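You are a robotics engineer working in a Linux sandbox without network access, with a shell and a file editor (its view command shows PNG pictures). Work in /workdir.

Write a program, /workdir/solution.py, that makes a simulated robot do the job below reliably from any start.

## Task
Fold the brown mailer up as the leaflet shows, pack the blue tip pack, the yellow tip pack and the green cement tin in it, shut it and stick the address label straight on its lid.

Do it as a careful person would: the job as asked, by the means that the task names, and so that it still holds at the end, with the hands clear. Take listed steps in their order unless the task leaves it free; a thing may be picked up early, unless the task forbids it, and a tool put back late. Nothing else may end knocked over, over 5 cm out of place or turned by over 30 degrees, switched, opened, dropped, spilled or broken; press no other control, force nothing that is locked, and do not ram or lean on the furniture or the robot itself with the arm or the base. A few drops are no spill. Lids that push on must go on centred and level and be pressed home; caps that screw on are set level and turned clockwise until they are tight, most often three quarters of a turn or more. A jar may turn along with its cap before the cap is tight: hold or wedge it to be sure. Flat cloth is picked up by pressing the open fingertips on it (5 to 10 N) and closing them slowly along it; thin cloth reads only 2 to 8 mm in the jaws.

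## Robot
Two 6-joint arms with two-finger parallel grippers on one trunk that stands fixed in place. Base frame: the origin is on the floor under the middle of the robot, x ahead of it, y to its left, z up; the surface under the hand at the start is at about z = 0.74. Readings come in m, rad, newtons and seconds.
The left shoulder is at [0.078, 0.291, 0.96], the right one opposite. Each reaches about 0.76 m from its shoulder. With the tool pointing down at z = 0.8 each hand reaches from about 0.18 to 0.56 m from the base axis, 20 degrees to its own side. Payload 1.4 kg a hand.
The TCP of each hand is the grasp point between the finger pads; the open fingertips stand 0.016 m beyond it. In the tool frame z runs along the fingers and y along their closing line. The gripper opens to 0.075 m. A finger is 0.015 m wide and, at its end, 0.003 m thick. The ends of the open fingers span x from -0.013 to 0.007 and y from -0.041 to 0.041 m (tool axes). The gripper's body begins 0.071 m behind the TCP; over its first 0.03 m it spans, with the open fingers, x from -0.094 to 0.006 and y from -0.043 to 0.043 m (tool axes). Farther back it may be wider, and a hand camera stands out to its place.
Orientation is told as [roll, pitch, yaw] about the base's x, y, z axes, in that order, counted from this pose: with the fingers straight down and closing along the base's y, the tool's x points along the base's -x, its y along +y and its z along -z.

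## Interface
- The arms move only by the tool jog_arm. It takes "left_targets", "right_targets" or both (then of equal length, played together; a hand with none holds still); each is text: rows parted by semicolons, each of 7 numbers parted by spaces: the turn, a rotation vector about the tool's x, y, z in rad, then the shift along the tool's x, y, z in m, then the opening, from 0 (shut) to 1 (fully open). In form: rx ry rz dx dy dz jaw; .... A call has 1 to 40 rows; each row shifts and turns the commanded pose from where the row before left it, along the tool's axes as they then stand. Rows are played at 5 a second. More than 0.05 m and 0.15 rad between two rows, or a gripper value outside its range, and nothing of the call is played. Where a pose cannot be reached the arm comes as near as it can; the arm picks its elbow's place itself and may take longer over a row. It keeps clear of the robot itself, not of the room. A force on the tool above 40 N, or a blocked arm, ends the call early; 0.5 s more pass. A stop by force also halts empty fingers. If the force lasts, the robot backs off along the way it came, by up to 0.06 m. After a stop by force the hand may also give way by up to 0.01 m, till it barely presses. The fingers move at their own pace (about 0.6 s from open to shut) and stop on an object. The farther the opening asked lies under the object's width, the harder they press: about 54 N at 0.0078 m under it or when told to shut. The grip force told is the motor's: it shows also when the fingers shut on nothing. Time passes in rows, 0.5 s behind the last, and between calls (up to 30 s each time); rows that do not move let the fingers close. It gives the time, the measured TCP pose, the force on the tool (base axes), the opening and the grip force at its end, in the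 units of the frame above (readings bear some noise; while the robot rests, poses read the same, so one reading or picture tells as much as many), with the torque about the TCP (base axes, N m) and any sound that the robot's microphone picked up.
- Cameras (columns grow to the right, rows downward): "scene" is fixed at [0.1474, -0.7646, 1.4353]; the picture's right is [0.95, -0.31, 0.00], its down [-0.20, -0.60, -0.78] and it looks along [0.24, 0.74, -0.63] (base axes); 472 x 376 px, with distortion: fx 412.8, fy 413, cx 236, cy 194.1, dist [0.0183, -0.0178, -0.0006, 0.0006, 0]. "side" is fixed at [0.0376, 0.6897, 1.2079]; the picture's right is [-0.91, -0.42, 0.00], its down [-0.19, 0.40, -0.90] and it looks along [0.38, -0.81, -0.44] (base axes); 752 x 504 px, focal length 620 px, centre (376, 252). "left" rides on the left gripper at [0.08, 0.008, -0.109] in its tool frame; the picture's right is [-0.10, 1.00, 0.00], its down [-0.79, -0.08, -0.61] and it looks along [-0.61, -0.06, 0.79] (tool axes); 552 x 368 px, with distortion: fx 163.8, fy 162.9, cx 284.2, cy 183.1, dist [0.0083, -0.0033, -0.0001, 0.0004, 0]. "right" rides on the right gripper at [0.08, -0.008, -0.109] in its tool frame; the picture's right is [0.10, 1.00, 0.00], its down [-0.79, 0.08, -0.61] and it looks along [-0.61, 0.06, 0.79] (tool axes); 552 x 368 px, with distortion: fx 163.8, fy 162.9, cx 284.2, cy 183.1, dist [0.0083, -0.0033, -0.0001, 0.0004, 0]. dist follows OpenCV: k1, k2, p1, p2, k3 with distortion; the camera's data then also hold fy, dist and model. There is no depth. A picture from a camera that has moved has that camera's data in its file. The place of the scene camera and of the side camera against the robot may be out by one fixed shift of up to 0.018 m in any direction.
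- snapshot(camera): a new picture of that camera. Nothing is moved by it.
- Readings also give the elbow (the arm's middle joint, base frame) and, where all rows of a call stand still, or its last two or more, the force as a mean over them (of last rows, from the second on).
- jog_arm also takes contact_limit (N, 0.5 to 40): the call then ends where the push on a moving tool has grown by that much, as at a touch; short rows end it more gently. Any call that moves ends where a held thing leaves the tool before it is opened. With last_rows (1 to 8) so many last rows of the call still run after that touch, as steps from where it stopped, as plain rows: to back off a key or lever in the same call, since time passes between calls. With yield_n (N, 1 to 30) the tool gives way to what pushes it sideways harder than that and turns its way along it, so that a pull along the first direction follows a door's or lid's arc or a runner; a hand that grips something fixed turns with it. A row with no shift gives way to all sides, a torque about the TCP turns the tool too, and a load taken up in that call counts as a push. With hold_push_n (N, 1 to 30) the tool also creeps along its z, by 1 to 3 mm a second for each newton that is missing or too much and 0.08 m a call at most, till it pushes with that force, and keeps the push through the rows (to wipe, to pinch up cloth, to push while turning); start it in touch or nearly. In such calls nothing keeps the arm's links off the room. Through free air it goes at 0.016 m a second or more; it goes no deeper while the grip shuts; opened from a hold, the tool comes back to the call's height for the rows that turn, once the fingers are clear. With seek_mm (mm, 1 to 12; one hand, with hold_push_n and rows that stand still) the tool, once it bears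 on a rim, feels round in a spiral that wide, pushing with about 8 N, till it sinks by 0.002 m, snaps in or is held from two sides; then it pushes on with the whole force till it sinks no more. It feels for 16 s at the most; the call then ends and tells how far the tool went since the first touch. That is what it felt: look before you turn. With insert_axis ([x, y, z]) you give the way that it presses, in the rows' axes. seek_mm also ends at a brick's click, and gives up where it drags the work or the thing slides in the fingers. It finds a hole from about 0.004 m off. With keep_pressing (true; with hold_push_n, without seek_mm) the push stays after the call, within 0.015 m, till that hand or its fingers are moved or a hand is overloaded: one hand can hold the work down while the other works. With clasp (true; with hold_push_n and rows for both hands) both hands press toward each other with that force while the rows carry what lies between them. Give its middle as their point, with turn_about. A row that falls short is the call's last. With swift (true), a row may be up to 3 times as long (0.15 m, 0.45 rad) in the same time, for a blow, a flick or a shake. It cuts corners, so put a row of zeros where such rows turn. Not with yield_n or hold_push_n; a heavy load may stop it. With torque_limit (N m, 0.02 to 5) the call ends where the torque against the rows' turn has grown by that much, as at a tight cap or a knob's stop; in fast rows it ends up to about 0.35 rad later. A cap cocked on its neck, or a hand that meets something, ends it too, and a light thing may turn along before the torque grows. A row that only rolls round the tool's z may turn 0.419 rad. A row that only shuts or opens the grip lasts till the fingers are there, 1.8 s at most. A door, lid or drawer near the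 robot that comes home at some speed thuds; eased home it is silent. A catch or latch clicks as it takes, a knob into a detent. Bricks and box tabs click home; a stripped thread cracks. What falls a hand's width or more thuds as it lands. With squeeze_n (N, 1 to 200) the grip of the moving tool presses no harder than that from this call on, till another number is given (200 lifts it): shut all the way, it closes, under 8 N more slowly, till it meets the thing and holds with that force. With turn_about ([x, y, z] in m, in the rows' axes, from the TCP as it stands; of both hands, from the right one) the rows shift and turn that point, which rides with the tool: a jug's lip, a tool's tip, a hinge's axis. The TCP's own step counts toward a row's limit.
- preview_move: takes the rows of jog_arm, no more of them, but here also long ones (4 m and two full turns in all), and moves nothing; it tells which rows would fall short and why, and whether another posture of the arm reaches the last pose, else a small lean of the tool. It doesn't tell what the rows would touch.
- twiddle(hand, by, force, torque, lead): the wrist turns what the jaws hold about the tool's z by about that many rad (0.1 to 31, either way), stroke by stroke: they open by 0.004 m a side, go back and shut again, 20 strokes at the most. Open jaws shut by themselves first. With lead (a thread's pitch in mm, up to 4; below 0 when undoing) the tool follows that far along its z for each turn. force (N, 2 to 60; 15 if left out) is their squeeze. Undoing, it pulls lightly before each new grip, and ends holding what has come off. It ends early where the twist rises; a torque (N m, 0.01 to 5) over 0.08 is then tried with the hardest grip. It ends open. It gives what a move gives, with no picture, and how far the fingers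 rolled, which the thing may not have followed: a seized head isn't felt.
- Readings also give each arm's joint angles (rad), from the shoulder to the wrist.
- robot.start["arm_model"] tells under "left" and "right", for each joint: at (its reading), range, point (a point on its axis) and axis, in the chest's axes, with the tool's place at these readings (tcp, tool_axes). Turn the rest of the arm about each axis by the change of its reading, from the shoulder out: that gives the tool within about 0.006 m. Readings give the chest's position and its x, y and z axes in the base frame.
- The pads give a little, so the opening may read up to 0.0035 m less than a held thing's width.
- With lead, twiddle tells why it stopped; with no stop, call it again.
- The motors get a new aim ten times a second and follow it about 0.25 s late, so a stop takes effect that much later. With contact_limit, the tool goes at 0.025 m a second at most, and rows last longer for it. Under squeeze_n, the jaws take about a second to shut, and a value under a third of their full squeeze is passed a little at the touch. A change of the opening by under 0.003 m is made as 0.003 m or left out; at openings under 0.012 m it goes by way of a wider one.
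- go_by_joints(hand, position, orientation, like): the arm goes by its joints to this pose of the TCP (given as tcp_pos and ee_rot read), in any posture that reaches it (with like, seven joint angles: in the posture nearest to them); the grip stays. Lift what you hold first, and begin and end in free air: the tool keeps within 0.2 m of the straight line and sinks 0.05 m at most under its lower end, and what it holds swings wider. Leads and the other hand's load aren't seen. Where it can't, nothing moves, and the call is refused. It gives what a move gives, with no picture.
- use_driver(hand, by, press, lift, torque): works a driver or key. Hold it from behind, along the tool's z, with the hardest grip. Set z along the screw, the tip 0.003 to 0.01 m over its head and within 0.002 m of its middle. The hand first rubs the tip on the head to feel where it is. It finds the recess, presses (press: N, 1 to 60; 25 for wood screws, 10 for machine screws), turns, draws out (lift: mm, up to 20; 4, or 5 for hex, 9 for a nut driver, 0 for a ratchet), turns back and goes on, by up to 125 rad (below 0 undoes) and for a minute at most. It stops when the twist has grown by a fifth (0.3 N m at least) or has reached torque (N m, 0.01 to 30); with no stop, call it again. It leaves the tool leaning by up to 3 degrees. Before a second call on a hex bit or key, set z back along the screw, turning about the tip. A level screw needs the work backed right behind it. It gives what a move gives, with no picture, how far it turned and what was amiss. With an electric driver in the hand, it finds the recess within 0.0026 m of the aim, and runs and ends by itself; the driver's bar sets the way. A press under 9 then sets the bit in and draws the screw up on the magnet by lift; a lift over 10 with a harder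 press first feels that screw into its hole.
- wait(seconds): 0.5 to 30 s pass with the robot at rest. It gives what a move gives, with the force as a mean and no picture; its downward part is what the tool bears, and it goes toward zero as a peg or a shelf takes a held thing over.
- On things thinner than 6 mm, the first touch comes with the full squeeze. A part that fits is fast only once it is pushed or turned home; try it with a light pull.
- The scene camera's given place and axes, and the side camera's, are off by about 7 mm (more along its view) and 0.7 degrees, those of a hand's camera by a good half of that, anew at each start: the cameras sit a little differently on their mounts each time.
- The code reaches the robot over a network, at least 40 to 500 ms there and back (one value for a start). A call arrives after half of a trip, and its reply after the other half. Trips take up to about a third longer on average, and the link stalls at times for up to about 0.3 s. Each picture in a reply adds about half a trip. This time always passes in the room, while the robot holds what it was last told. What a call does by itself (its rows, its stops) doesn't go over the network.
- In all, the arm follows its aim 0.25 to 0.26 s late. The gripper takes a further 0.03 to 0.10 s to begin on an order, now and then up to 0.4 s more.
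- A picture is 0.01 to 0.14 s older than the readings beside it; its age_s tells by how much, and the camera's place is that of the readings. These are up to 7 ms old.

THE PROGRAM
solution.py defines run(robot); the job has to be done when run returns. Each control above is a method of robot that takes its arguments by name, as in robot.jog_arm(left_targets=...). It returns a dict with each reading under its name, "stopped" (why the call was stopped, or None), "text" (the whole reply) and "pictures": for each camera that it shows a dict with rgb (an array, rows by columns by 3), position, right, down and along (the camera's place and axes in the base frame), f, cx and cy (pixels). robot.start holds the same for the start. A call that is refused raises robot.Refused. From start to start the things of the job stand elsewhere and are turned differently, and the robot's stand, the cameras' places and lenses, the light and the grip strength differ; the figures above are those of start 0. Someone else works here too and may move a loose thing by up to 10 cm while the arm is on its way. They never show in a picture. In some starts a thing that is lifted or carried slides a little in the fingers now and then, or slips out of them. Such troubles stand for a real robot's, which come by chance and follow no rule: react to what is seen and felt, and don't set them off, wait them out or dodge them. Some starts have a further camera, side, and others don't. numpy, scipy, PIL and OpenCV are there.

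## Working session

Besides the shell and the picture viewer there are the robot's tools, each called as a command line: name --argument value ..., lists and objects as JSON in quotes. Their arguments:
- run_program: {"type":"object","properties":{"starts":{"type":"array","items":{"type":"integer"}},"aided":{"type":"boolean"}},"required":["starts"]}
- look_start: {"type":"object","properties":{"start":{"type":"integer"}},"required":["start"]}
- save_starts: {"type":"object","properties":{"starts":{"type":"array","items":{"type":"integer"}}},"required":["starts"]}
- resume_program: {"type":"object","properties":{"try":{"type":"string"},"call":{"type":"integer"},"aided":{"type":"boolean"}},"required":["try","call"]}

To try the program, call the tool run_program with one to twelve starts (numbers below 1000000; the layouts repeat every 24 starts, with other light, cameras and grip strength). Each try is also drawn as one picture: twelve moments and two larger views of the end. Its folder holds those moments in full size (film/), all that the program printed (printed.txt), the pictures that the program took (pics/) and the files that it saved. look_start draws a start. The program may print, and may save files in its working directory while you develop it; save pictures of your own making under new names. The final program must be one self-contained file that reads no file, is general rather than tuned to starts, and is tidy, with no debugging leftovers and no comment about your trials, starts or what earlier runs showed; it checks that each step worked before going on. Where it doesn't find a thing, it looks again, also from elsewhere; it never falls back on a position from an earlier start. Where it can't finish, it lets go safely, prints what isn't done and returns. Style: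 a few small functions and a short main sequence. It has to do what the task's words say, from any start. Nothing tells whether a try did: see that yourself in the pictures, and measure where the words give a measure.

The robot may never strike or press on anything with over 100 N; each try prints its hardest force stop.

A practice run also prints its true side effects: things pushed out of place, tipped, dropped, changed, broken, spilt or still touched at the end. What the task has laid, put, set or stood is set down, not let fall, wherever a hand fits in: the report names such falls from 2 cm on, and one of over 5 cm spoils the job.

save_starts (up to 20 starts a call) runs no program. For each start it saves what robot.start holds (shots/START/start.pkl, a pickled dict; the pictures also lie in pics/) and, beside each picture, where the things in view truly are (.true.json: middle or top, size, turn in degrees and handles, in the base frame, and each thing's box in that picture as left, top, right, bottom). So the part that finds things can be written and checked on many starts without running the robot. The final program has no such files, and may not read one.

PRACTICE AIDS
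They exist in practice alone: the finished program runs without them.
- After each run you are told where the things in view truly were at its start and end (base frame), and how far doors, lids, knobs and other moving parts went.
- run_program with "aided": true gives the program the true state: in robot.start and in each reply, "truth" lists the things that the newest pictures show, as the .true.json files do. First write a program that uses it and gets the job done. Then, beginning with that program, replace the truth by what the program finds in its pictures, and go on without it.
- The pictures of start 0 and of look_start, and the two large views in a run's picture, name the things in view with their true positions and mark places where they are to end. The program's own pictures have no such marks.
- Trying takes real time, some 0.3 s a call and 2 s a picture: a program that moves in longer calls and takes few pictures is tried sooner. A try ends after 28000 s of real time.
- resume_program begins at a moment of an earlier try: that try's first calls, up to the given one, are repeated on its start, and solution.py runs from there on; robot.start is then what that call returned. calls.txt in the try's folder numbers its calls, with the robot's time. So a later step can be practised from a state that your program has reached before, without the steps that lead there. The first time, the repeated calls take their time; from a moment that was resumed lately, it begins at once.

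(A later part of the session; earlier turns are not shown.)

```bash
s=s[:a]+'''        self.state, self.things, self.locked, self.depth = np.zeros(BENDS.stop), {}, {}, .69
        self.arms = {hand: Arm(robot.start['arm_model'][hand], np.array(robot.start['chest position']), self.state[SLOTS[hand]])
                     for hand in HANDS}
        self.fixed = [name for name in ('scene', 'side') if name in robot.start['pictures']]
        self.forget()
        self.resume()

    def forget(self):
        """Sets the estimate back to a flat blank somewhere in front of the robot."""
        self.angles = dict.fromkeys(CREASES, 0.)
        self.state[:] = np.r_[ARM_BIAS, ARM_BIAS, np.zeros(12), .4, 0, -90, np.zeros(len(CREASES))]
        self.cov = np.diag(np.r_[ARM_DOUBT, ARM_DOUBT, CAMERA_DOUBT, CAMERA_DOUBT, .02, .02, 4, np.ones(len(CREASES))] ** 2)

'''+s[b:]
s=s.replace("CAMERA_DOUBT = ","ARM_BIAS = np.eye(18)[10] * rad(-.85)\nCAMERA_DOUBT = ")
open(p,'w').write(s)
E
sed -i 's/^from copy import deepcopy/from contextlib import suppress\nfrom copy import deepcopy/' src/a_math.py
rm src/f_steps.py; cat > src/h_fold.py <<'E'


# ---------------------------------------------------------------- folding

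ON_BASE = [(abs(u) * 2, (u, v)) for u, v in product((-.06, -.03, 0, .03, .06), (-.02, .01, .04))]
ON_BACK = [(abs(u) * 2, (u, .1)) for u in (-.06, -.04, -.02, 0, .02, .04, .06)]
NEAR_FRONT = [(abs(u + .03) * 2, (u, v)) for u, v in product((-.07, -.05, -.03), (-.035, -.015))]
NEAR_BACK = [(abs(u) * 2 + (v < .06) * .05, (u, v)) for u, v in product((-.07, -.05, -.03, 0, .03, .05, .07), (.035, .09))]
MIDDLE = [(abs(u) * 2 + abs(v) * 3, (u, v)) for u, v in product((-.06, -.03, 0, .03, .06), (0, .02))]


def pad_on(name, angles, along, flip, tilt, angle, lean, depth=0., jaw=.03):
    """The pad of the rear finger behind a flap's free edge, its tip reaching by depth past that edge."""
    hinge, axis, way, up = crease(name, angles, 0)
    out, face = crease(name, angles, angle)[2:]
    leaning = turn(-axis, lean)
    R = leaning @ turn(way, tilt) @ axes(-up, axis * flip)
    corner = TIP - .006 * U * np.sign(np.round(R[:, 0] @ leaning @ up, 3))
    down = -leaning @ up if face @ leaning @ up > 0 else -out
    edge = hinge + axis * along + out * PANELS[name].reach() - face * CARD / 2
    return Aim(edge + depth * down, R, jaw, point=corner, finger=np.sign(R[:, 1] @ way))


def pads_along(name, angles, alongs, fuss=1):
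    """Places along a flap's edge and turns of the hand, with their costs."""
    return [(cost + fuss * abs(tilt) / 300, partial(pad_on, name, dict(angles), along, flip, tilt))
            for (cost, along), flip, tilt in product(alongs, (1, -1), (0, -12, 12, -24, 24, -36, 36))]


def sweeping(pad, angle):
    """A pad on the back of a flap that stands at this angle."""
    aim = pad(angle, np.interp(angle, [15, 60, 120, 165], [25, 20, 5, 3]), .013)
    return aim.by(Z * max(.002 - aim.p[2], 0))


def pinch_on(name, point, inward, flip, slant, angles):
    """Shut fingertips at a point of a panel, given on the flat blank; they point inward, turned by slant."""
    R, t = fold(angles)[name]
    return Aim(R @ [*point, CARD / 2] + t, R @ turn(Z, slant) @ axes(inward, np.cross(Z, inward) * flip))


def swung(grip, angle, weight=6):
    """A grip on a back ear, given for the upright wall, with the wall at this angle; it presses the base down."""
    aim = grip.turned(PANELS['back'].hinge, U, angle - 90)
    moment = np.interp(angle, [0, 15, 35], [0, .36, .22])
    under = np.array([aim.p[0], PANELS['back'].hinge[1] - moment / weight, aim.p[2]])
    return aim.on(aim.R.T @ (under - aim.tcp)).but(force=-weight * Z)


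class Folder(Placer):
    def pry(self, hand, name, alongs, spots, angle):
        """Lifts a flap off the table by the friction of a pad on its edge, until its crease takes a set."""
        def at(pad, a):
            way, face = crease(name, flat, a)[2:]
            return pad(a, 5 - .3 * a, jaw=.045).but(force=(-way + .3 * face * min(1, a / 14)) * push)
        flat, push = {}, 6.5
        pads, out = pads_along(name, flat, alongs, 6), crease(name, flat, 0)[2]
        pad = pads[self.team(hand, [(cost, [at(pad, 0), at(pad, angle)]) for cost, pad in pads],
                             [{name: 0}, {name: angle}], flap(name), spots, 4 * out)][1]
        start = pad(0, 5, jaw=.045)
        self.approach(hand, start.by(out * .01 + Z * .03))
        self.move(**{hand: [start.by(out * .006 + Z * .004), start.by(out * .005, force=-3 * Z)]}, step=.01, push=1.5)
        floor = Z * self.felt(hand).p[2]
        self.trace('floor', hand)
        ramp = (.004, 1, 1.5), (.002, 2, 1), (0, 3, 1), (0, 3, 10), (0, push, 10)
        self.move(**{hand: [start.by(floor + out * d, force=-inward * out - down * Z) for d, inward, down in ramp]}, push=1.5, brace=True)
        self.trace('seated', hand)
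        self.move(**{hand: [at(pad, a).by(floor) for a in steps(0, angle, 3)]}, step=.006, push=1.5, brace=True)
        self.trace('pried', hand)
        end = self.aim(hand).but(force=NONE)
        self.move(**{hand: [end.by(out * .008), end.by(out * .03 + Z * .015)]}, brace=True)
        self.check(flap(name)[-1], .55 * (angle - 11), 9)

    def get_behind(self, hand, at, start, out):
        behind = at(start).by(out * .02)
        self.approach(hand, behind.by(Z * .04))
        self.move(**{hand: [behind, at(start)]}, step=.01)

    def overbend(self, hand, name, alongs, spots, angle):
        """Pushes a flap that stands off the table over onto its neighbour, and lets it come back upright."""
        start, out = self.angles[name], crease(name, self.angles, 0)[2]
        pads, marks = pads_along(name, self.angles, alongs), np.linspace(start, angle, 6)
        at = partial(sweeping, pads[self.team(hand, [(cost, [sweeping(pad, a) for a in marks]) for cost, pad in pads],
                                              [{name: a} for a in marks], flap(name), spots, 3 * out)][1])
        self.get_behind(hand, at, start, out)
        self.follow(hand, at, steps(start, angle, 14), 14)
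        self.trace('over', hand)
        self.move(**{hand: [at(a) for a in steps(angle, angle * .44, 10)]}, brace=True)
        self.move(**{hand: at(angle * .44).by(out * .005 + Z * .04)})
        self.check(name, angle * .51, angle * .4)

    def start_front(self):
        """Gets a fingertip under the raised right front ear, lifts the front wall by the ear's root and sets the ear flat again."""
        def at(pad, a):
            out, face = crease('front', {}, a)[2:]
            return pad(a, np.interp(a, [20, 85], [28, 8]), .008).but(
                force=-out * np.interp(a, [40, 85], [3, 0]) + face * np.interp(a, [0, 14, 40], [0, 4, 2.5]))

        def pinched(pad, a):
            hinge, axis = crease(ear, {'front': 85})[:2]
            return pad(85, 5, .015, CARD).on(TIP).by(.011 * U, jaw=0).turned(hinge, axis, a)
        ear, start, pads = 'right front ear', self.angles['front'], pads_along('front', {}, [(0, -.104)], 20)
        options = [(cost, [at(pad, 5), at(pad, 50), pinched(pad, -30)]) for cost, pad in pads]
        pad = pads[self.team('right', options, [{}, {'front': 50}, {'front': 85}], ['front', ear], NEAR_FRONT, -3 * V)][1]
        if start > 9:
            self.get_behind('right', lambda a: at(pad, a).but(force=NONE), start, -V)
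        else:
            entry = pad(0, 30).by([.022, .002, .003])
            self.approach('right', entry.by(-V * .01 + Z * .03))
            self.move(right=entry.by(-V * .006), step=.01)
            entry = entry.by(V * .005 + Z * (entry.p[2] - self.felt('right').p[2]))
            self.move(right=[entry.but(force=2 * V), entry.by(-.021 * U, force=[-3, 3, 1])], step=.005, push=1, brace=True)
            self.trace('wedged', 'right')
        self.follow('right', partial(at, pad), [max(start, 5)] + [a for a in (12, 22, 35, 50, 67, 85) if a > start + 3])
        self.move(right=[pinched(pad, 0).but(jaw=.02), pinched(pad, 0)], step=.006, squeeze=200, brace=True)
        self.grasped('right')
        eased = pinched(pad, -10)
        self.move(right=[eased, pinched(pad, -30), eased, eased.but(jaw=.04), eased.by(Z * .035, jaw=.04)])
        self.angles[ear] = 0
        self.check('front', 45, 15)

    def stand_front(self):
        ear = 'right front ear'
        self.settle()
        if self.angles['front'] < 9 and self.angles[ear] < 9:
            self.pry('right', ear, [(0, -.012), (.05, 0)], NEAR_FRONT, 42)
        if self.angles['front'] < 9 or self.angles[ear] > 9:
            self.start_front()
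        if self.angles['front'] < 60:
            self.overbend('right', 'front', [(abs(u) * 2, u) for u in (-.07, -.05, -.03, .03, .05, .07)], ON_BASE, 148)

    def turn_front_ear(self, hand):
        """Pinches an ear of the standing front wall and turns it in, far past square, so that it stays in."""
        def at(flip, slant, a):
            return pinch_on(ear, (SIDES[hand] * .128, -.111), V, flip, slant, {'front': self.angles['front'] + 5, ear: a})
        ear = hand + ' front ear'
        self.settle()
        start, ways = max(self.angles[ear], 10), list(product((1, -1), range(-30, 31, 10)))
        marks = np.linspace(start, 157, 5)
        options = [(abs(slant) / 200, [at(flip, slant, a) for a in marks]) for flip, slant in ways]
        states = [{'front': self.angles['front'] + 5, ear: a} for a in marks]
        at = partial(at, *ways[self.team(hand, options, states, [ear, 'front'], ON_BASE + ON_BACK)])
        self.approach(hand, at(start).by(-at(start).R[:, 2] * .04, jaw=.035))
        self.move(**{hand: [at(start).but(jaw=.035), at(start)]}, step=.01, squeeze=200)
        self.grasped(hand)
        self.move(**{hand: [at(a) for a in steps(start, 157, 10)]})
        self.trace('turned', hand)
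        free = at(85).but(jaw=.025)
        self.move(**{hand: [at(a) for a in steps(157, 85, 10)] + [free, free.by(-free.R[:, 2] * .04)]})
        self.check(ear, 82, 60)

    def stand_back_ear(self, hand):
        ear, alongs = hand + ' back ear', [(0, SIDES[hand] * .008)]
        self.settle()
        if self.angles[ear] < 9:
            self.pry(hand, ear, alongs, NEAR_BACK, 50)
        self.overbend(hand, ear, alongs, NEAR_BACK, 176)

    def start_side(self, hand):
        """Raises an inner wall, pushes it upright, pinches it and lifts the outer wall by it."""
        def lifted(pad, a, upright=90):
            hinge = crease(top, {outer: a})[0]
            return pad(upright, 90 - upright, .018, CARD).on(TIP).by(hinge - PANELS[top].hinge, jaw=0)
        out, (outer, top, inner) = SIDES[hand] * U, flap(hand + ' outer')
        self.settle()
        if self.angles[outer] > 20:
            return
        if self.angles[top] + self.angles[inner] < 9:
            self.pry(hand, top, [(0, 0), (.1, .025), (.1, -.025)], MIDDLE, 55)
        start, pads = self.angles[outer] + self.angles[top] + self.angles[inner], pads_along(top, {}, [(0, 0)], 3)
        options = [(cost, [sweeping(pad, start), lifted(pad, 0), lifted(pad, 88)]) for cost, pad in pads]
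        states = [{}, {top: 90, inner: 0}, {outer: 88, top: 2, inner: 0}]
        pad = pads[self.team(hand, options, states, flap(outer), MIDDLE, 3 * out)][1]
        self.get_behind(hand, partial(sweeping, pad), start, out)
        self.follow(hand, partial(sweeping, pad), steps(start, 88, 16))
        self.move(**{hand: [lifted(pad, 5).but(jaw=.015), lifted(pad, 5)]}, step=.01, squeeze=200, brace=True)
        self.grasped(hand)
        self.follow(hand, partial(lifted, pad), steps(5, 88, 14))
        end = lifted(pad, 50, 70)
        self.move(**{hand: [lifted(pad, 70, 80), end, end.but(jaw=.05), end.by(-end.R[:, 2] * .04, jaw=.05)]}, brace=True)
        self.angles.update({top: 4, inner: 19})
        self.check(outer, 39, 20)

    def raise_back(self, hand, angle):
        """Pinches a standing back ear, takes the back wall over from the other hand and swings it up to an angle."""
        start = self.angles['back']
        grips = [Aim([SIDES[hand] * .095, .034, .036], leaning(90 - start + tilt)) for tilt in range(-15, 16, 5)]
        marks = np.linspace(start, angle, 4)
        grip = grips[self.pick(hand, [(k / 50, [swung(g, a) for a in marks]) for k, g in enumerate(grips)],
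                               [{'back': a} for a in marks], [hand + ' back ear', 'back'])]
        self.pinch(hand, swung(grip, start))
        if self.goal[OTHER[hand]].force.any():
            self.let_go(OTHER[hand])
        self.move(**{hand: [swung(grip, a) for a in steps(start, angle, 4)]})
        self.trace('swung', hand)
        self.angles['back'] = angle

    def hold_walls(self):
        """The left hand draws the front wall upright with one fingertip on its ear, and sets the other tip on the back ear."""
        def edge(wall, point, angle):
            R, t = fold({**self.angles, wall: angle})[f'left {wall} ear']
            return R @ [*point, CARD / 2] + t

        def at(flip, lean, a, share=0., weight=4):
            span = edge('back', (-.122, .1256), 88) - front(88)
            y = flip * unit(span)
            x = turn(span, -lean) @ unit(np.cross(y, -Z))
            return Aim(front(a) + share * span, np.c_[x, y, np.cross(x, y)], norm(span) - CARD, -weight * Z,
                       TIP + V * flip * norm(span) * (share - .5))
        self.look('left', 'scene', spans={'front': (55, 90)})
        front, start, ways = partial(edge, 'front', (-.139, -.1168)), self.angles['front'], list(product((1, -1), (0, 6, 12, 18)))
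        options = [(lean / 100, [at(flip, lean, a) for a in (start, 88)]) for flip, lean in ways]
        roller = Aim([.09, -.034, .077], leaning(30), force=-34 * Z, point=PALM)
        at = partial(at, *ways[self.pick('left', options, [{}, {'front': 88}], ['front', 'left front ear', 'left back ear'], roller)])
        self.touch_down('left', at(start), push=2)
        self.trace('on', 'left')
        self.move(left=[at(a).but(force=V * .7 - 4 * Z) for a in steps(start, 88, 3)] + [at(88, .75, 12)], push=3)
        self.trace('both', 'left')
        self.let_go('right')
        self.angles.update(back=88, front=88)
        self.look('right', *self.fixed, spans={'front': (60, 95), 'back': (40, 95)})
        if min(self.angles['front'], self.angles['back']) < 81:
            raise Failed('the walls are not held upright')

    def roll(self, hand):
        """Pushes a side flap up and over the ears, squeezes its inner wall against the outer one and presses it home."""
        def state(a):
            outer = min(a - bent, 90)
            top = np.interp(a - outer, [0, 90, 180], [0, 25, 70])
            return dict(zip(parts, (outer, top, a - outer - top)))

        def at(v, tilt, a):
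            R, t = fold(state(a))[parts[2]]
            point = R @ [s * np.interp(a, [75, 110], [.234, .226]), v, -np.interp(a, [150, 200], [.003, 0])] + t
            lean = np.interp(a, [60, 110, 190, 245], [35, 25, 20, 0])
            hand_axes = turn(s * V, lean) @ leaning(tilt)
            jaw = (np.interp(a, [170, 195, 260], [.12, .104, .1]) - s * point[0]) / np.cos(rad(lean))
            jaw = np.interp(a, [65, 115], [0, OPEN]) if a < 180 else jaw
            return Aim(point, hand_axes, np.clip(jaw, 0, OPEN), finger=-s * np.sign(hand_axes[0, 1]))

        def palm(v, tilt):
            return Aim([s * .095, v - .027, .077], leaning(tilt), .012, point=PALM)
        s, parts, ears = SIDES[hand], flap(hand + ' outer'), [hand + ' front ear', hand + ' back ear']
        bent = self.angles[parts[1]] + self.angles[parts[2]]
        start, ways = self.angles[parts[0]] + bent, list(product((-.014, -.007), (26, 29, 32)))
        marks = np.linspace(start, 265, 8)
        options = [(tilt / 100, [at(v, tilt, a) for a in marks] + [palm(v, tilt)]) for v, tilt in ways]
        way = ways[self.pick(hand, options, [state(a) for a in (*marks, 265)], parts + ears)]
        self.get_behind(hand, partial(at, *way), start, s * U)
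        self.angles.update(state(150))
        self.follow(hand, partial(at, *way), [a for a in steps(start, 180, 17) if start < 175] + [194, 208, 222, 236, 250], 20)
        self.move(**{hand: self.aim(hand).on(TIP).but(jaw=0, force=NONE)}, squeeze=200)
        self.grasped(hand, .005, .016)
        self.latch(hand, palm(*way).by(U * (self.felt(hand).p[0] - s * .095)))
        self.locked.update(dict.fromkeys(parts + ears + ['front', 'back'], 89.6))
        self.angles.update(self.locked)

    def latch(self, hand, home):
        """Presses a rolled wall down with the palm while the fingers squeeze it and let it go, till its tabs click."""
        light, firm, clicks = home.but(force=-10 * Z), home.but(force=-36 * Z), self.clicks
        self.move(**{hand: [self.aim(hand).but(jaw=.012), home.by(Z * .008), home.by(Z * .003), light]}, step=.005, push=5)
        for peak in 0, 40, 44, 48:
            self.move(**{hand: [light] + [light.but(jaw=0)] * 5 + [firm.but(jaw=0)] * 2}, push=5, squeeze=7)
            self.trace('press', hand)
            self.move(**{hand: [firm.but(jaw=.015)] * 3})
            if peak and self.clicks == clicks:
                self.shove(hand, peak)
            if self.clicks > clicks:
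                return self.move(**{hand: home.but(force=-15 * Z, jaw=0)}, squeeze=30)
        raise Failed(f'the {hand} wall has not clicked home')

    def steady(self, hand):
        """Takes a finished side wall between the fingers and presses the mailer down by it."""
        grip = Aim([SIDES[hand] * .095, -.01, .05], leaning(29))
        self.pinch(hand, grip, high=.016)
        self.move(**{hand: grip.but(force=-13 * Z)})

    def close_right(self):
        self.settle()
        self.park('right')
        if self.angles['back'] < 30:
            self.raise_back('left', 48)
        self.raise_back('right', 88)
        self.hold_walls()
        self.roll('right')
        self.let_go('left', self.goal['left'].jaw + .004)

    def close_left(self):
        if not self.holding('right'):
            self.steady('right')
        self.look('left', 'scene', spans={'left outer': (20, 70)})
        self.roll('left')
        self.let_go('right', back=.08)
        self.let_go('left', back=.08)
E
cat > src/i_pack.py <<'E'


# ---------------------------------------------------------------- packing

def filling(name):
    """Spheres that fill an item, about its middle."""
    size = np.array(SIZES[name])
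    return np.array([(*np.array([i, j, 0]) * (size / 2 - .009), .011) for i, j in product(np.linspace(-1, 1, 4), (-1, 0, 1))])


class Packer(Folder):
    def grips(self, name):
        """Ways to take an item off the table that fit the hand into the mailer too: the grip and its tilt."""
        centre, yaw = self.place_of(name)
        for heading, tilt in product(range(0, 360, 20) if name == TIN else (yaw - 90, yaw + 90), (22, 26, 30, 34, 38)):
            offset = np.interp(tilt, [20, 40], [-.022, .012]) * (name != TIN)
            yield Aim(centre * [1, 1, 0] + turn(Z, heading) @ V * offset + .007 * Z, leaning(tilt, heading), OPEN), tilt

    def best_grip(self, name):
        """The index of the best of the grips, or None if there is no room for any."""
        options = [(abs(tilt - 30) / 100, [aim, aim.by(Z * .06)]) for aim, tilt in self.grips(name)]
        with suppress(Failed):
            best = self.rank('left', options, [{}], [name])[0]
            self.trace('pair', best, best)
            return best.index if best.grade > .3 else None

    def pick_up(self, name):
        """Takes an item off the table; if it is out of reach, it is slid closer first. Gives the hand's tilt."""
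        self.locate(name)
        if self.best_grip(name) is None:
            self.shift(name, self.pose[0] @ [-.205, -.02, 0] + self.pose[1], True)
        choice = self.best_grip(name)
        if choice is None:
            raise Failed(f'there is no room to grip the {name}')
        self.approach('left', list(self.grips(name))[choice][0].by(Z * .05), look=False)
        yaw = self.things[name].yaw
        self.sight('left', name)
        self.things[name] = self.things[name]._replace(yaw=yaw + (self.things[name].yaw - yaw + 90) % 180 - 90)
        (grip, tilt), width = list(self.grips(name))[choice], SIZES[name][1]
        self.move(left=[grip.by(Z * .04), grip.by(Z * .01), grip] + [grip.but(jaw=width - .012)] * 4, step=.012, squeeze=12)
        self.grasped('left', width - .005, width + .003)
        (centre, yaw), load = self.place_of(name), filling(name)
        load[:, :3] = (load[:, :3] @ turn(Z, yaw).T + centre - grip.tcp) @ grip.R
        self.arms['left'].load = load
        del self.things[name]
        return tilt

    def pack(self, name, u, floor):
        """Takes an item off the table and sets it down in the mailer."""
        if self.attempt and self.inside(name):
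            return
        tilt, width = self.pick_up(name), SIZES[name][1]
        down = Aim([u, np.interp(tilt, [20, 40], [-.019, .015]), floor + .007], leaning(tilt), width - .012)
        above = down.but(p=[*down.p[:2], .105])
        self.move(left=self.aim('left').by(Z * .04))
        self.travel('left', above.but(p=[-.2, down.p[1] - .03, .105]))
        self.look('left')
        self.grasped('left', width - .005, width + .003)
        self.move(left=[above.by(-V * .012), above.but(p=[*down.p[:2], .088])], step=.03)
        self.look('left')
        self.move(left=[down.by(Z * .006), down.but(force=-2 * Z)], step=.008)
        self.trace('down', 'left')
        self.arms['left'].load = np.zeros((0, 4))
        free = down.but(jaw=width + .007)
        self.move(left=[down, free, free, above.but(jaw=free.jaw)], step=.015)
        if not self.inside(name):
            raise Failed(f'the {name} is not in the mailer')

    def inside(self, name):
        """Looks into the mailer from above, and tells whether an item's colour shows there."""
        self.travel('left', Aim([0, .02, .13], leaning(15), OPEN))
        view, (R, t) = self.view('left'), self.pose
        mouth = np.linspace(-.085, .085, 120)[:, None, None] * U + np.linspace(-.052, .052, 74)[:, None] * V + Z * .02
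        area = np.nansum(sample(view.strength(name), view.project(mouth @ R.T + t)) > .5) * 2
        self.trace('inside', name, area)
        return area > 150

    def pack_all(self):
        """Two items go side by side on the floor, the third on top of them."""
        self.park('right')
        order = sorted(ITEMS, key=lambda name: self.things[name].centre[0])
        for name, u, floor in zip(order, (.034, -.034, 0), (CARD, CARD, .021)):
            self.persist(partial(self.pack, name, u, floor))
E
cat > src/j_shut.py <<'E'


# ---------------------------------------------------------------- shutting

class Shutter(Packer):
    def hold_tuck(self, hand):
        """Pinches the tuck flap from the side and presses the mailer down by it. Gives the aims that turn the flap."""
        def at(slant, a):
            aim = pinch_on('tuck', (s * .057, .272), -s * U, -s, s * slant, {**self.angles, 'tuck': a})
            return aim.on(TIP - .018 * aim.R.T @ crease('tuck', self.angles, a)[2]).but(force=-9 * Z)
        s, start, slants = SIDES[hand], self.angles['tuck'], range(20, 71, 10)
        marks, beside = np.linspace(start, 84 if hand == 'right' else start, 4), s * .05 * U
        options = [(abs(slant - 45) / 300, [at(slant, start).by(beside)] + [at(slant, a) for a in marks]) for slant in slants]
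        at = partial(at, slants[self.pick(hand, options, [{'tuck': a} for a in (start, *marks)], ['tuck'])])
        self.pinch(hand, at(start), way=beside)
        self.move(**{hand: at(start)})
        return at

    def bend_wing(self, hand, angle=165):
        """Sweeps a wing forward and over, so that it stays square to the lid."""
        def at(pad, a):
            return pad(a, np.interp(a, [0, 60], [60, 38]), .015)
        name = hand + ' wing'
        start, (out, up) = self.angles[name], crease(name, self.angles, 0)[2:]
        pads, marks = pads_along(name, self.angles, [(0, SIDES[hand] * -.008)]), np.linspace(start, angle, 6)
        at = partial(at, pads[self.pick(hand, [(cost, [at(pad, a) for a in marks]) for cost, pad in pads],
                                        [{name: a} for a in marks], [name, 'lid'])][1])
        behind = at(start).by(-crease(name, self.angles)[3] * .008)
        self.approach(hand, behind.by(out * .045))
        self.move(**{hand: [behind, at(start)]}, step=.012)
        self.follow(hand, at, steps(start, angle, 22), 12)
        self.trace('over', hand)
        self.move(**{hand: [at(a) for a in steps(angle, 85, 10)] + [at(85).by(out * .008 + up * .04)]})
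        self.check(name, 86, 70)

    def bend_right_wing(self):
        self.look('left', 'scene', spans={'lid': (-5, 20)})
        self.hold_tuck('left')
        self.bend_wing('right')
        self.let_go('left')

    def bend_left_wing_and_tuck(self):
        """The hand that holds the tuck flap then turns it forward, which breaks its crease in."""
        at = self.hold_tuck('right')
        if self.angles['left wing'] < 70:
            self.bend_wing('left')
        self.move(right=[at(a) for a in (*steps(self.angles['tuck'], 84, 8), *steps(84, 45, 10))])
        self.let_go('right')
        self.check('tuck', 40, 20)

    def corner(self, lid, tuck):
        """Where the near fingertip bears on the tuck flap, the lid's front corner, and where the far tip bears on the lid."""
        crest, _, way, inside = crease('tuck', {**self.angles, 'lid': lid}, tuck)
        along, under = crease('lid', self.angles, lid)[2:]
        return crest + way * .035 - inside * CARD / 2, crest - under * CARD / 2, crest - along * .027 - under * CARD / 2

    def forked(self, u, swing, lid, tuck, play=.008):
        """The near fingertip on the tuck flap, and the far finger behind the lid."""
        near, *behind = self.corner(lid, tuck)
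        R = turn(U, max(lid, 22)) @ turn(V, swing) @ axes(-Z, U * np.sign(u))
        far = np.sign(R[1, 1])
        span = ((behind - near) @ R[:, 1] * far).max() + play
        return Aim(near + u * U, R, span, -Z * np.interp(tuck, [50, 100], [0, 5]), finger=-far)

    def shut_lid(self):
        """Folds the tuck flap in between two fingers, and swings the lid down until the flap is behind the front wall."""
        self.park('right')
        lid, tuck = self.angles['lid'], self.angles['tuck']
        leant, held = max(lid, 4), max(lid, 22)
        marks = [(lid, tuck), (leant, 90), (leant, 120), (held, 140, 0), (68, 140, 0)]
        ways = list(product((-.02, -.04), (0, -12, -24, -36)))
        options = [(abs(swing) / 200, [self.forked(u, swing, *m) for m in marks]) for u, swing in ways]
        way = ways[self.pick('left', options, [{'lid': m[0], 'tuck': m[1]} for m in marks], ['lid', 'tuck'])]
        at = partial(self.forked, *way)
        self.approach('left', at(lid, tuck).by(turn(U, lid) @ [0, .012, .02]))
        self.follow('left', partial(at, leant), steps(tuck, 120, 22))
        self.move(left=[at(max(lid, 12), 130, .004), at(held, 140, 0)], step=.01, squeeze=200)
        self.angles.update(lid=held, tuck=140)
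        self.trace('sandwich', 'left')
        hinge, grip = crease('lid', self.angles)[0], self.felt('left')
        self.move(left=[grip.turned(hinge, U, a - held).but(force=-Z * np.interp(a, [26, 45], [6, 3])) for a in steps(held, 68, 6)], step=.01)
        self.trace('swung', 'left')
        self.press_lid(way[0], turn(U, -22) @ at(0, 0).R)
        self.angles.update(lid=90, tuck=89)
        self.look('left', *self.fixed, spans={'lid': (30, 92)})
        if self.angles['lid'] < 85:
            raise Failed('the lid has not stayed shut')
        self.locked.update(dict.fromkeys(flap('lid'), 90))

    def press_lid(self, u, upright):
        """Lets the tuck flap spring against the front wall, and pushes the lid home with the far finger."""
        def at(lid, tilt, jaw, force=4):
            return Aim(self.corner(lid, 0)[2] + u * U, turn(U, tilt) @ upright, jaw, -force * Z, finger=np.sign(upright[1, 1]))

        def easing(tuck):
            near, _, far = self.corner(68, tuck)
            return at(68, deg(np.arctan2((far - near)[2], (far - near)[1])), norm(far - near) if tuck > 120 else .036)
        self.move(left=[easing(a) for a in (138, 125, 110)] + [at(68, 14, .038)], step=.01)
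        self.move(left=at(68, 14, .07))
        self.move(left=[at(a, 14, .07, 5) for a in steps(68, 90, 4)], step=.004)
        self.move(left=[at(90, 14, .07, 15)] * 2, push=3)
        self.trace('closed', 'left')
        self.leave('left')
E
cat > src/k_label.py <<'E'


# ---------------------------------------------------------------- the label

BITE, LIP, LID, LABEL_AT = .012, .03, .076, .02


def slanting(yaw, pitch):
    """Tool axes with one finger above the other, pointing ahead and down."""
    return turn(Z, yaw) @ turn(U, -pitch) @ axes(V, U)


def laid(pitch, slope):
    """The pinch when the label's far edge is in its place on the lid and its body slopes up from there."""
    def rise(a):
        return Z * np.sin(rad(a)) - V * np.cos(rad(a))
    length = SIZES[LABEL][1]
    far = [LABEL_AT, length / 2 - .001 - slope / 8000, LID + .0005]
    return Aim(far + (length - LIP) * rise(slope) + (LIP - BITE) * rise(pitch), slanting(0, pitch))


class Labeller(Shutter):
    def take_label(self):
        """Lifts the label's free end with the lower finger, pinches it and peels the label off."""
        def at(pitch, lift, jaw):
            centre, yaw = self.place_of(LABEL)
            R, way = slanting(yaw, pitch), turn(Z, yaw) @ V
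            edge = centre - way * (SIZES[LABEL][1] / 2 - LIP + LIP * np.cos(rad(lift))) + Z * LIP * np.sin(rad(lift))
            return Aim(edge, R, jaw, point=TIP - BITE * Z, finger=-np.sign(R[2, 1]))

        def below(pitch, back=0.):
            aim = at(pitch, 0, min((.02 + BITE * np.sin(rad(pitch))) / np.cos(rad(pitch)), OPEN))
            return aim.by(-Z * .008 - back * unit(aim.R[:, 2] * [1, 1, 0]))
        self.park(*HANDS)
        self.locate(LABEL)
        pitches = range(25, 71, 5)
        options = [(pitch / 100, [below(pitch, .025), below(pitch), at(pitch, pitch, 0)]) for pitch in pitches]
        best = self.rank('right', options, [{}], [LABEL, 'feeder'])[0]
        self.trace('pair', best, best)
        pitch = pitches[best.index]
        self.approach('right', below(pitch, .025).by(Z * .04), look=False)
        self.sight('right', LABEL)
        self.move(right=[below(pitch, .025), below(pitch)], step=.01)
        self.move(right=[at(pitch, a, below(pitch).jaw) for a in steps(0, .6 * pitch, 8)], step=.004)
        held = at(pitch, .7 * pitch, 0)
        self.move(right=[held] * 4, squeeze=20)
        self.grasped('right', .00015, .003)
        self.move(right=held.by(unit(held.R[:, 2] * [1, 1, 0]) * .024 + Z * .09), step=.008)
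        self.grasped('right', .00015, .003)

    def stick_label(self):
        """Lays the label on the lid, pins it there with the other hand and draws the fingers off it."""
        self.look('left', *self.fixed)
        pitches, pins = (22, 26, 30, 35, 40, 45), self.stands('left', [(0, (LABEL_AT, .03))], height=LID)
        options = [(pitch / 100, [laid(pitch, 0), laid(pitch, 0).by(-V * .04), laid(pitch, 40)]) for pitch in pitches]
        choice, pin = self.pair(self.rank('right', options, [{}], ['lid', 'front', 'tuck']), self.rank('left', pins, [{}], ['lid'], keep=60))
        at = partial(laid, pitches[choice])
        self.approach('right', at(40).by(Z * .03))
        self.move(right=[at(a) for a in steps(40, -1, 5)], step=.005)
        self.touch_down('left', pins[pin][1][0].but(force=-14 * Z), look=False)
        free = at(-1).on(TIP, -np.sign(at(0).R[2, 1])).but(jaw=.012)
        self.move(right=[free, free, free.by(-V * .045)], step=.004)
        self.move(right=free.by(-V * .045 + Z * .05))
        self.leave('left')

    def press_label(self):
        """Presses the label on, row by row."""
        rows = [Aim([LABEL_AT, v, LID], leaning(20, -25), .04, -7 * Z, HEEL) for v in np.linspace(.047, -.047, 8)]
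        self.park('right')
        self.approach('left', rows[0].by(Z * .03))
        self.move(left=[aim for row in rows for aim in (row.by(Z * .004, force=NONE), row.but(force=NONE), row, row,
                                                        row.by(Z * .007, force=NONE))], push=4)
        self.move(left=self.aim('left').by(Z * .04))
E
cat > src/z_main.py <<'E'


# ---------------------------------------------------------------- the job

def fold_up(bot):
    bot.persist(bot.calibrate)
    bot.persist(bot.lay_out)
    bot.persist(bot.stand_front, 'front', 'right front ear', tries=6)
    for hand in 'right', 'left':
        bot.persist(partial(bot.turn_front_ear, hand), hand + ' front ear')
    for hand in 'left', 'right':
        bot.persist(partial(bot.stand_back_ear, hand), hand + ' back ear')
    for hand in 'right', 'left':
        bot.persist(partial(bot.start_side, hand), hand + ' outer', hand + ' inner')
    bot.persist(bot.close_right, 'back', 'front', *flap('right outer'))
    bot.persist(bot.close_left, *flap('left outer'))


def shut(bot):
    bot.persist(bot.bend_right_wing, 'right wing')
    bot.persist(bot.bend_left_wing_and_tuck, 'left wing', 'tuck')
    bot.persist(bot.shut_lid, 'lid', 'tuck')


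def label(bot):
    bot.persist(bot.take_label)
    bot.stick_label()
    bot.persist(bot.press_label)


def run(robot):
    bot = Labeller(robot)
    job = [('fold the mailer', fold_up), ('pack it', Packer.pack_all), ('shut it', shut), ('label it', label)]
    try:
        while job:
            job[0][1](bot)
            job.pop(0)
    except (Failed, robot.Refused) as trouble:
        print(f'Not done, as {trouble}:', ', '.join(name for name, _ in job))
    bot.back_off()
E
cat > src/g_place.py <<'E'


# ---------------------------------------------------------------- making room

OUTLINE = RIM_POINT[RIM_CUT]
HANDLES = [(0, 'outer', .135, 0), (0, 'back ear', .118, .09), (0, 'front ear', .118, -.09), (.2, 'base', .07, 0), (.25, 'back', .07, .09)]


def leaning(tilt, yaw=0):
    """Tool axes with the jaws level and the fingers pointing down and ahead."""
    return turn(Z, yaw) @ turn(U, tilt) @ axes(-Z, -V)


def outline_at(place, points=OUTLINE):
    R, t = placed(*place)
    return points @ R.T + t


class Placer(Handler):
    def shift(self, name, goal, square=False):
        """Slides an item to a place with two fingertips on its top; with square, it is turned to lie fore and aft."""
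        def ways():
            (centre, yaw), (R, t) = self.place_of(name), self.pose
            out = unit((centre - (self.arms['left'].foot - t) @ R) * [1, 1, 0])
            heading, spin = deg(np.arctan2(-out[0], out[1])), (-yaw % 180 - 90) * (square and name != TIN)
            start, end = (p * [1, 1, 0] - .008 * out + Z * SIZES[name][2] for p in (centre, (goal - t) @ R))
            pull = 2 * unit(end - start) - 5 * Z
            return [(tilt / 300 + abs(swing) / 200 + (1 - share) * abs(spin) / 200,
                     [Aim(start, leaning(tilt, heading + swing), .022, pull, HEEL),
                      Aim(end, leaning(min(tilt, 25) if square else tilt, heading + swing + share * spin), .022, pull, HEEL)])
                    for tilt, swing, share in product((5, 20, 35, 45, 50, 55), (-30, -15, 0, 15, 30), (1, .5, 0))]
        best = self.rank('left', ways(), [{}], [name, 'leaflet'])[0]
        self.trace('pair', best, best)
        self.approach('left', ways()[best.index][1][0].by(Z * .045), look=False)
        self.sight('left', name)
        start, end = ways()[best.index][1]
        self.move(left=[start.by(Z * h, force=NONE) for h in (.008, .004, .001)] + [start.but(force=-5 * Z), start, end], step=.015, push=3)
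        self.leave('left')
        self.things[name] = self.things[name].moved(*goal[:2], self.things[name].yaw)
        self.locate(name)

    def slide(self, *path):
        """Drags the mailer through some places, with the fingertips of both hands on it."""
        flat = [name for name, (R, _) in fold(self.angles).items() if R[2, 2] > .997]
        options, ranked, here = {}, [], self.state[POSE].copy()
        for hand, s in SIDES.items():
            stands = self.stands(hand, [(cost, (s * u, v)) for cost, name, u, v in HANDLES if name in flat or f'{hand} {name}' in flat])
            stands = [(cost, [aim.but(force=-7 * Z)]) for cost, (aim,) in stands]
            self.state[POSE] = path[-1]
            try:
                options[hand] = [(end.cost + 1.1 - end.grade, stands[end.index][1]) for end in self.rank(hand, stands, [{}], keep=100)]
            finally:
                self.state[POSE] = here
            ranked.append(self.rank(hand, options[hand], [{}], keep=30))
        aims = {hand: options[hand][k][1][0] for hand, k in zip(SIDES, self.pair(*ranked))}
        for hand in HANDS:
            self.touch_down(hand, aims[hand], push=3)
        (R, t), places = self.pose, [self.state[POSE], *path]
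        moves = [(R.T @ T, (s - t) @ R) for a, b in zip(places, places[1:]) for T, s in starmap(placed, np.linspace(a, b, 5)[1:])]
        ways = {hand: [aim] + [aim.moved(*move) for move in moves] for hand, aim in aims.items()}
        self.move(step=.01, push=3, **{hand: [b.but(force=b.force + 3 * unit(b.p - a.p)) for a, b in zip(way, way[1:])] + way[-1:]
                                       for hand, way in ways.items()})
        self.move(**{hand: way[-1].by((way[-1].p - self.felt(hand).p) * [1, 1, 0]) for hand, way in ways.items()})
        self.state[POSE] = path[-1]
        for hand in HANDS:
            self.leave(hand)
        self.unsettle(.006, 2)
        self.look(*HANDS, 'scene')

    def astray(self):
        return norm((self.state[POSE] - self.home) * [1, 1, rad(.15)])

    def settle(self):
        """Brings the mailer back if it has been moved off its working place."""
        if self.astray() > .025:
            self.slide(self.home)

    def lay_out(self):
        for name in (LABEL, *ITEMS):
            self.locate(name)
        self.home = np.array(HOME)
        self.slide(self.home)
E
sed -i 's/^from itertools import product/from itertools import product, starmap/' src/a_math.py
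cat > tools/dev.py <<'E'


import os, pickle, re, time
np.set_printoptions(precision=2,suppress=True,linewidth=200)
def mm(v): return '['+' '.join('%d'%x for x in np.round(np.array(v)*1e3))+']'
def pname(n):
    n=n[13:]
    return {'front wall':'front','back wall':'back'}.get(n) or n.replace(' wall top',' top').replace(' wall','').replace('lid wing','wing').replace('tuck flap','tuck').replace('lid tuck','tuck')
def short(n): return ''.join(w[0] for w in n.split()) if ' ' in n else n[:2].upper()
def notes(r): return ' // '.join(l for l in r['text'].split('\n') if l and not l.startswith(('t:','left_','right_','chest','left joints','right joints','stops so far')))
LOG=[None]
def say(*a):
    if LOG[0] is None: LOG[0]=open('log.txt','a',buffering=1)
    print(*a,file=LOG[0])
class Count:
    def __init__(s,r,n): s.r=r; s.n=n; s.start=r.start; s.Refused=r.Refused; s.truth={}
    def __getattr__(s,name):
        def f(**k):
            s.n+=1; r=getattr(s.r,name)(**k)
            if name=='snapshot':
                s.truth.update({t['name']:t for t in r.get('truth',[])})
                os.makedirs('views',exist_ok=True); pic=r['pictures'][k['camera']]
                pickle.dump((k['camera'],{**r,'pictures':{k['camera']:{**pic,'rgb':cv2.imencode('.png',pic['rgb'])[1]}}},s.bot.dump()),open('views/%03d.pkl'%s.n,'wb'))
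            else:
                s.truth={}
                if notes(r): say('  NOTE',s.n,notes(r)[:160])
            return r
        return f
class Done(Exception): pass
class Dev(Labeller):
    first=last=ck=None; off=np.zeros(3); n_edges=0; stage=0; dry=False
    def __init__(s,robot):
        start=robot.start; s.robot=Count(robot,0); s.robot.bot=s; s.skip=0
        if s.ck:
            d=pickle.load(open(s.ck,'rb')); s.robot.start={**start,'arm_model':d['am'],'pictures':dict.fromkeys(d['fixed']),'chest position':d['chest']}
        Labeller.__init__(s,s.robot); s.am=s.robot.start['arm_model']; s.chest=s.robot.start['chest position']
        if s.ck: s.restore(d); s.skip=s.stage+1; s.stage=0
    def dump(s):
        d={k:v for k,v in vars(s).items() if k not in('robot','arms','goal','things','last','skip')}
        return deepcopy(dict(d,goal={h:vars(g) for h,g in s.goal.items()},things={n:tuple(b) for n,b in s.things.items()},load=s.arms['left'].load,n=s.robot.n))
    def restore(s,d):
        d=deepcopy(d); s.state[:]=d.pop('state'); s.robot.n=d.pop('n'); s.arms['left'].load=d.pop('load'); s.goal={h:Aim(**g) for h,g in d.pop('goal').items()}; s.things={n:Block(*b) for n,b in d.pop('things').items()}; vars(s).update(d)
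    def persist(s,step,*a,**k):
        s.stage+=1
        if s.stage<s.skip: return
        name=getattr(step,'__name__',None) or step.func.__name__+' '+str(step.args[0])
        say('==',s.stage,name,'call',s.robot.n,'t',s.last['t'])
        def logged():
            try: return step()
            except Failed as e: say('  FAILED',s.robot.n,e); raise
        Labeller.persist(s,logged,*a,**k)
        if not s.dry: pickle.dump(s.dump(),open('ck%d.pkl'%s.stage,'wb'))
        if s.stage==s.stop: raise Done
    def tell(s,h):
        f=s.felt(h); return '%s %s d%s F%s w%.1f'%(h[0],mm(f.p),mm(f.p-s.aim(h).p),mm(f.force/1e3),s.width(h)*1e3)
    def follow(s,hand,at,marks,*a):
        try: Labeller.follow(s,hand,at,marks,*a)
        finally: say('  follow',round(marks[-1]),s.tell(hand))
    def trace(s,kind,*a):
        T=s.robot.truth
        if kind=='count': s.n_edges=a[0]
        elif kind=='step': pass
        elif kind=='travel':
            if a[2].max()>.4: say('  travel',*a[:3])
        elif kind=='pair':
            gap=min(gap_between(a[0].true,a[1].true).min(),gap_between(a[0].told,a[1].told).min()) if a[0] is not a[1] else .099
            say('  pair',a[0].index,a[1].index,'%.2f'%a[0].margins[0],mm(a[0].margins[1:]),'%.2f'%a[1].margins[0],mm(a[1].margins[1:]),mm([gap]))
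        elif kind=='look':
            m=T.get('brown mailer'); A={pname(n):t['now'] for n,t in T.items() if 'now' in t}; e=''
            if m:
                d=s.state[POSE]-[*m['centre'][:2],m['yaw']]
                if len(a[0])>8: s.off=d; say('  offsets',*(deg(s.arms[h].error[:6]).round(1) for h in HANDS),d)
                d=d-s.off; e='err%s %.1f'%(mm(d[:2]),d[2])+(' TILT %g'%m['tilt'] if m['tilt'] else '')
            say('  look',s.robot.n,''.join(v.name[0] if v.name!='side' else 'S' for v in a[0][:5]),'q%.2f n%d'%(a[1],s.n_edges),mm(s.state[48:50]),'%.1f'%s.state[50],e,
                ' '.join('%s%.0f'%(short(n),s.angles[n])+('(%.0f)'%A[n] if n in A else '') for n in CREASES if n not in s.locked and (abs(s.angles[n])>2.5 or abs(A.get(n,0))>2.5)))
        elif kind=='found':
            b,t=s.things[a[0]],T.get(a[0]); say('  found',short(a[0]),'%.2f'%s.score,mm(b.centre[:2]),'%.0f'%b.yaw,*(['err',mm((b.centre-t['centre'])[:2]-s.off[:2]),'%.1f'%((b.yaw-t['yaw']-s.off[2]+90)%180-90)] if t else []))
        elif kind=='spot': s.score=a[1]
        elif a[0] in HANDS: say('  '+kind,s.robot.n,s.tell(a[0]))
        else: say('  '+kind,*a)
Dev.stop=0
def develop(source=None,stage=0,stop=0):
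    def run(robot):
        start=os.getcwd().split('start')[-1]; Dev.stop=stop; Dev.ck=source and f'/workdir/runs/{source}_start{start}/ck{stage}.pkl'
        bot=Dev(robot)
        try:
            fold_up(bot); Packer.pack_all(bot) if bot.skip<=16 else setattr(bot,'stage',16); shut(bot); label(bot); bot.back_off(); say('DONE',bot.last['t'])
            for c in bot.fixed: bot.view(c)
        except Done: say('STOP',bot.robot.n)
        except Failed as e: print('FAILED at stage',bot.stage,e)
    return run
E
cat > mk.sh <<'E'
#!/bin/bash
# mk.sh 'develop args'  -> dev solution.py
cd /workdir; cat src/[a-z]_*.py tools/dev.py > solution.py; echo "run=develop($1)" >> solution.py; python3 -m py_compile solution.py
E
cat > tools/dry.py <<'E'
import sys,pickle,glob,json,time,os,io
for f in sorted(glob.glob('/workdir/src/[a-z]_*.py'))+['/workdir/tools/dev.py']: exec(compile(open(f).read(),f,'exec'))
def things(s): return {t['name']:t for f in glob.glob(f'/workdir/shots/{s}/pics/*.true.json') for t in json.load(open(f))['things']}
class Fake:
    Refused=KeyError
    def __init__(s,start): s.start=pickle.load(open(f'/workdir/shots/{start}/start.pkl','rb')); s.start.update(text='',stopped=None)
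    def __getattr__(s,n): return lambda **k:s.start
class Dry(Dev):
    dry=True; roomy=False
    def joints(s,h): return s.wanted[h] if h in s.wanted else Dev.joints(s,h)
    def look(s,*a,**k): s.angles.update(s.locked); return 0
    def view(s,*a): pass
    def grasped(s,*a,**k): pass
    def inside(s,n): s.travel('left', Aim([0, .02, .13], leaning(15), OPEN)); return True
    def sight(s,*a): pass
    def shove(s,*a): s.clicks+=1
    def locate(s,n):
        t=s.T[n]; s.things.setdefault(n,Block(np.array(t['centre']),t['yaw'],SIZES[n]))
    def shift(s,n,goal,square=False):
        say('  shift',n,mm(s.things[n].centre),mm(goal)); Dev.shift(s,n,goal,square)
        if square: s.things[n]=s.things[n]._replace(yaw=0)
    def calibrate(s):
        m=s.T['brown mailer']; s.state[POSE]=*m['centre'][:2],m['yaw']
        for h in HANDS:
            s.park(OTHER[h])
            for p in SURVEY: s.hover(h,*p)
        s.park('right')
    def back_off(s): raise Done
def dry(start,stop=0,setup=None):
    LOG[0]=io.StringIO(); Dry.stop=stop; b=Dry(Fake(start)); b.T=things(start)
    if setup: setup(b)
    try: fold_up(b); b.pack_all(); shut(b); label(b); say('DONE')
    except Done: pass
    except Failed as e: say('FAILED',e)
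    return LOG[0].getvalue()
if __name__=='__main__':
    HOME=.418,0,-90; t=time.time()
    print('\n'.join(l for l in dry(int(sys.argv[1])).split('\n') if l.startswith(('==','  pair','  travel','  FAIL','FAIL','DONE','  shift'))),time.time()-t)
E
python3 tools/dry.py 11 2>&1 | tail -70 | cut -c1-150
```

```text
Traceback (most recent call last):
  File "/workdir/tools/dry.py", line 2, in <module>
    for f in sorted(glob.glob('/workdir/src/[a-z]_*.py'))+['/workdir/tools/dev.py']: exec(compile(open(f).read(),f,'exec'))
                                                                                     ~~~~^^^^^^^^^^^^^^^^^^^^^^^^^^^^^^^^^^
  File "/workdir/src/g_pack.py", line 16, in <module>
    class Packer(Folder):
                 ^^^^^^
NameError: name 'Folder' is not defined. Did you mean: 'filter'?
```

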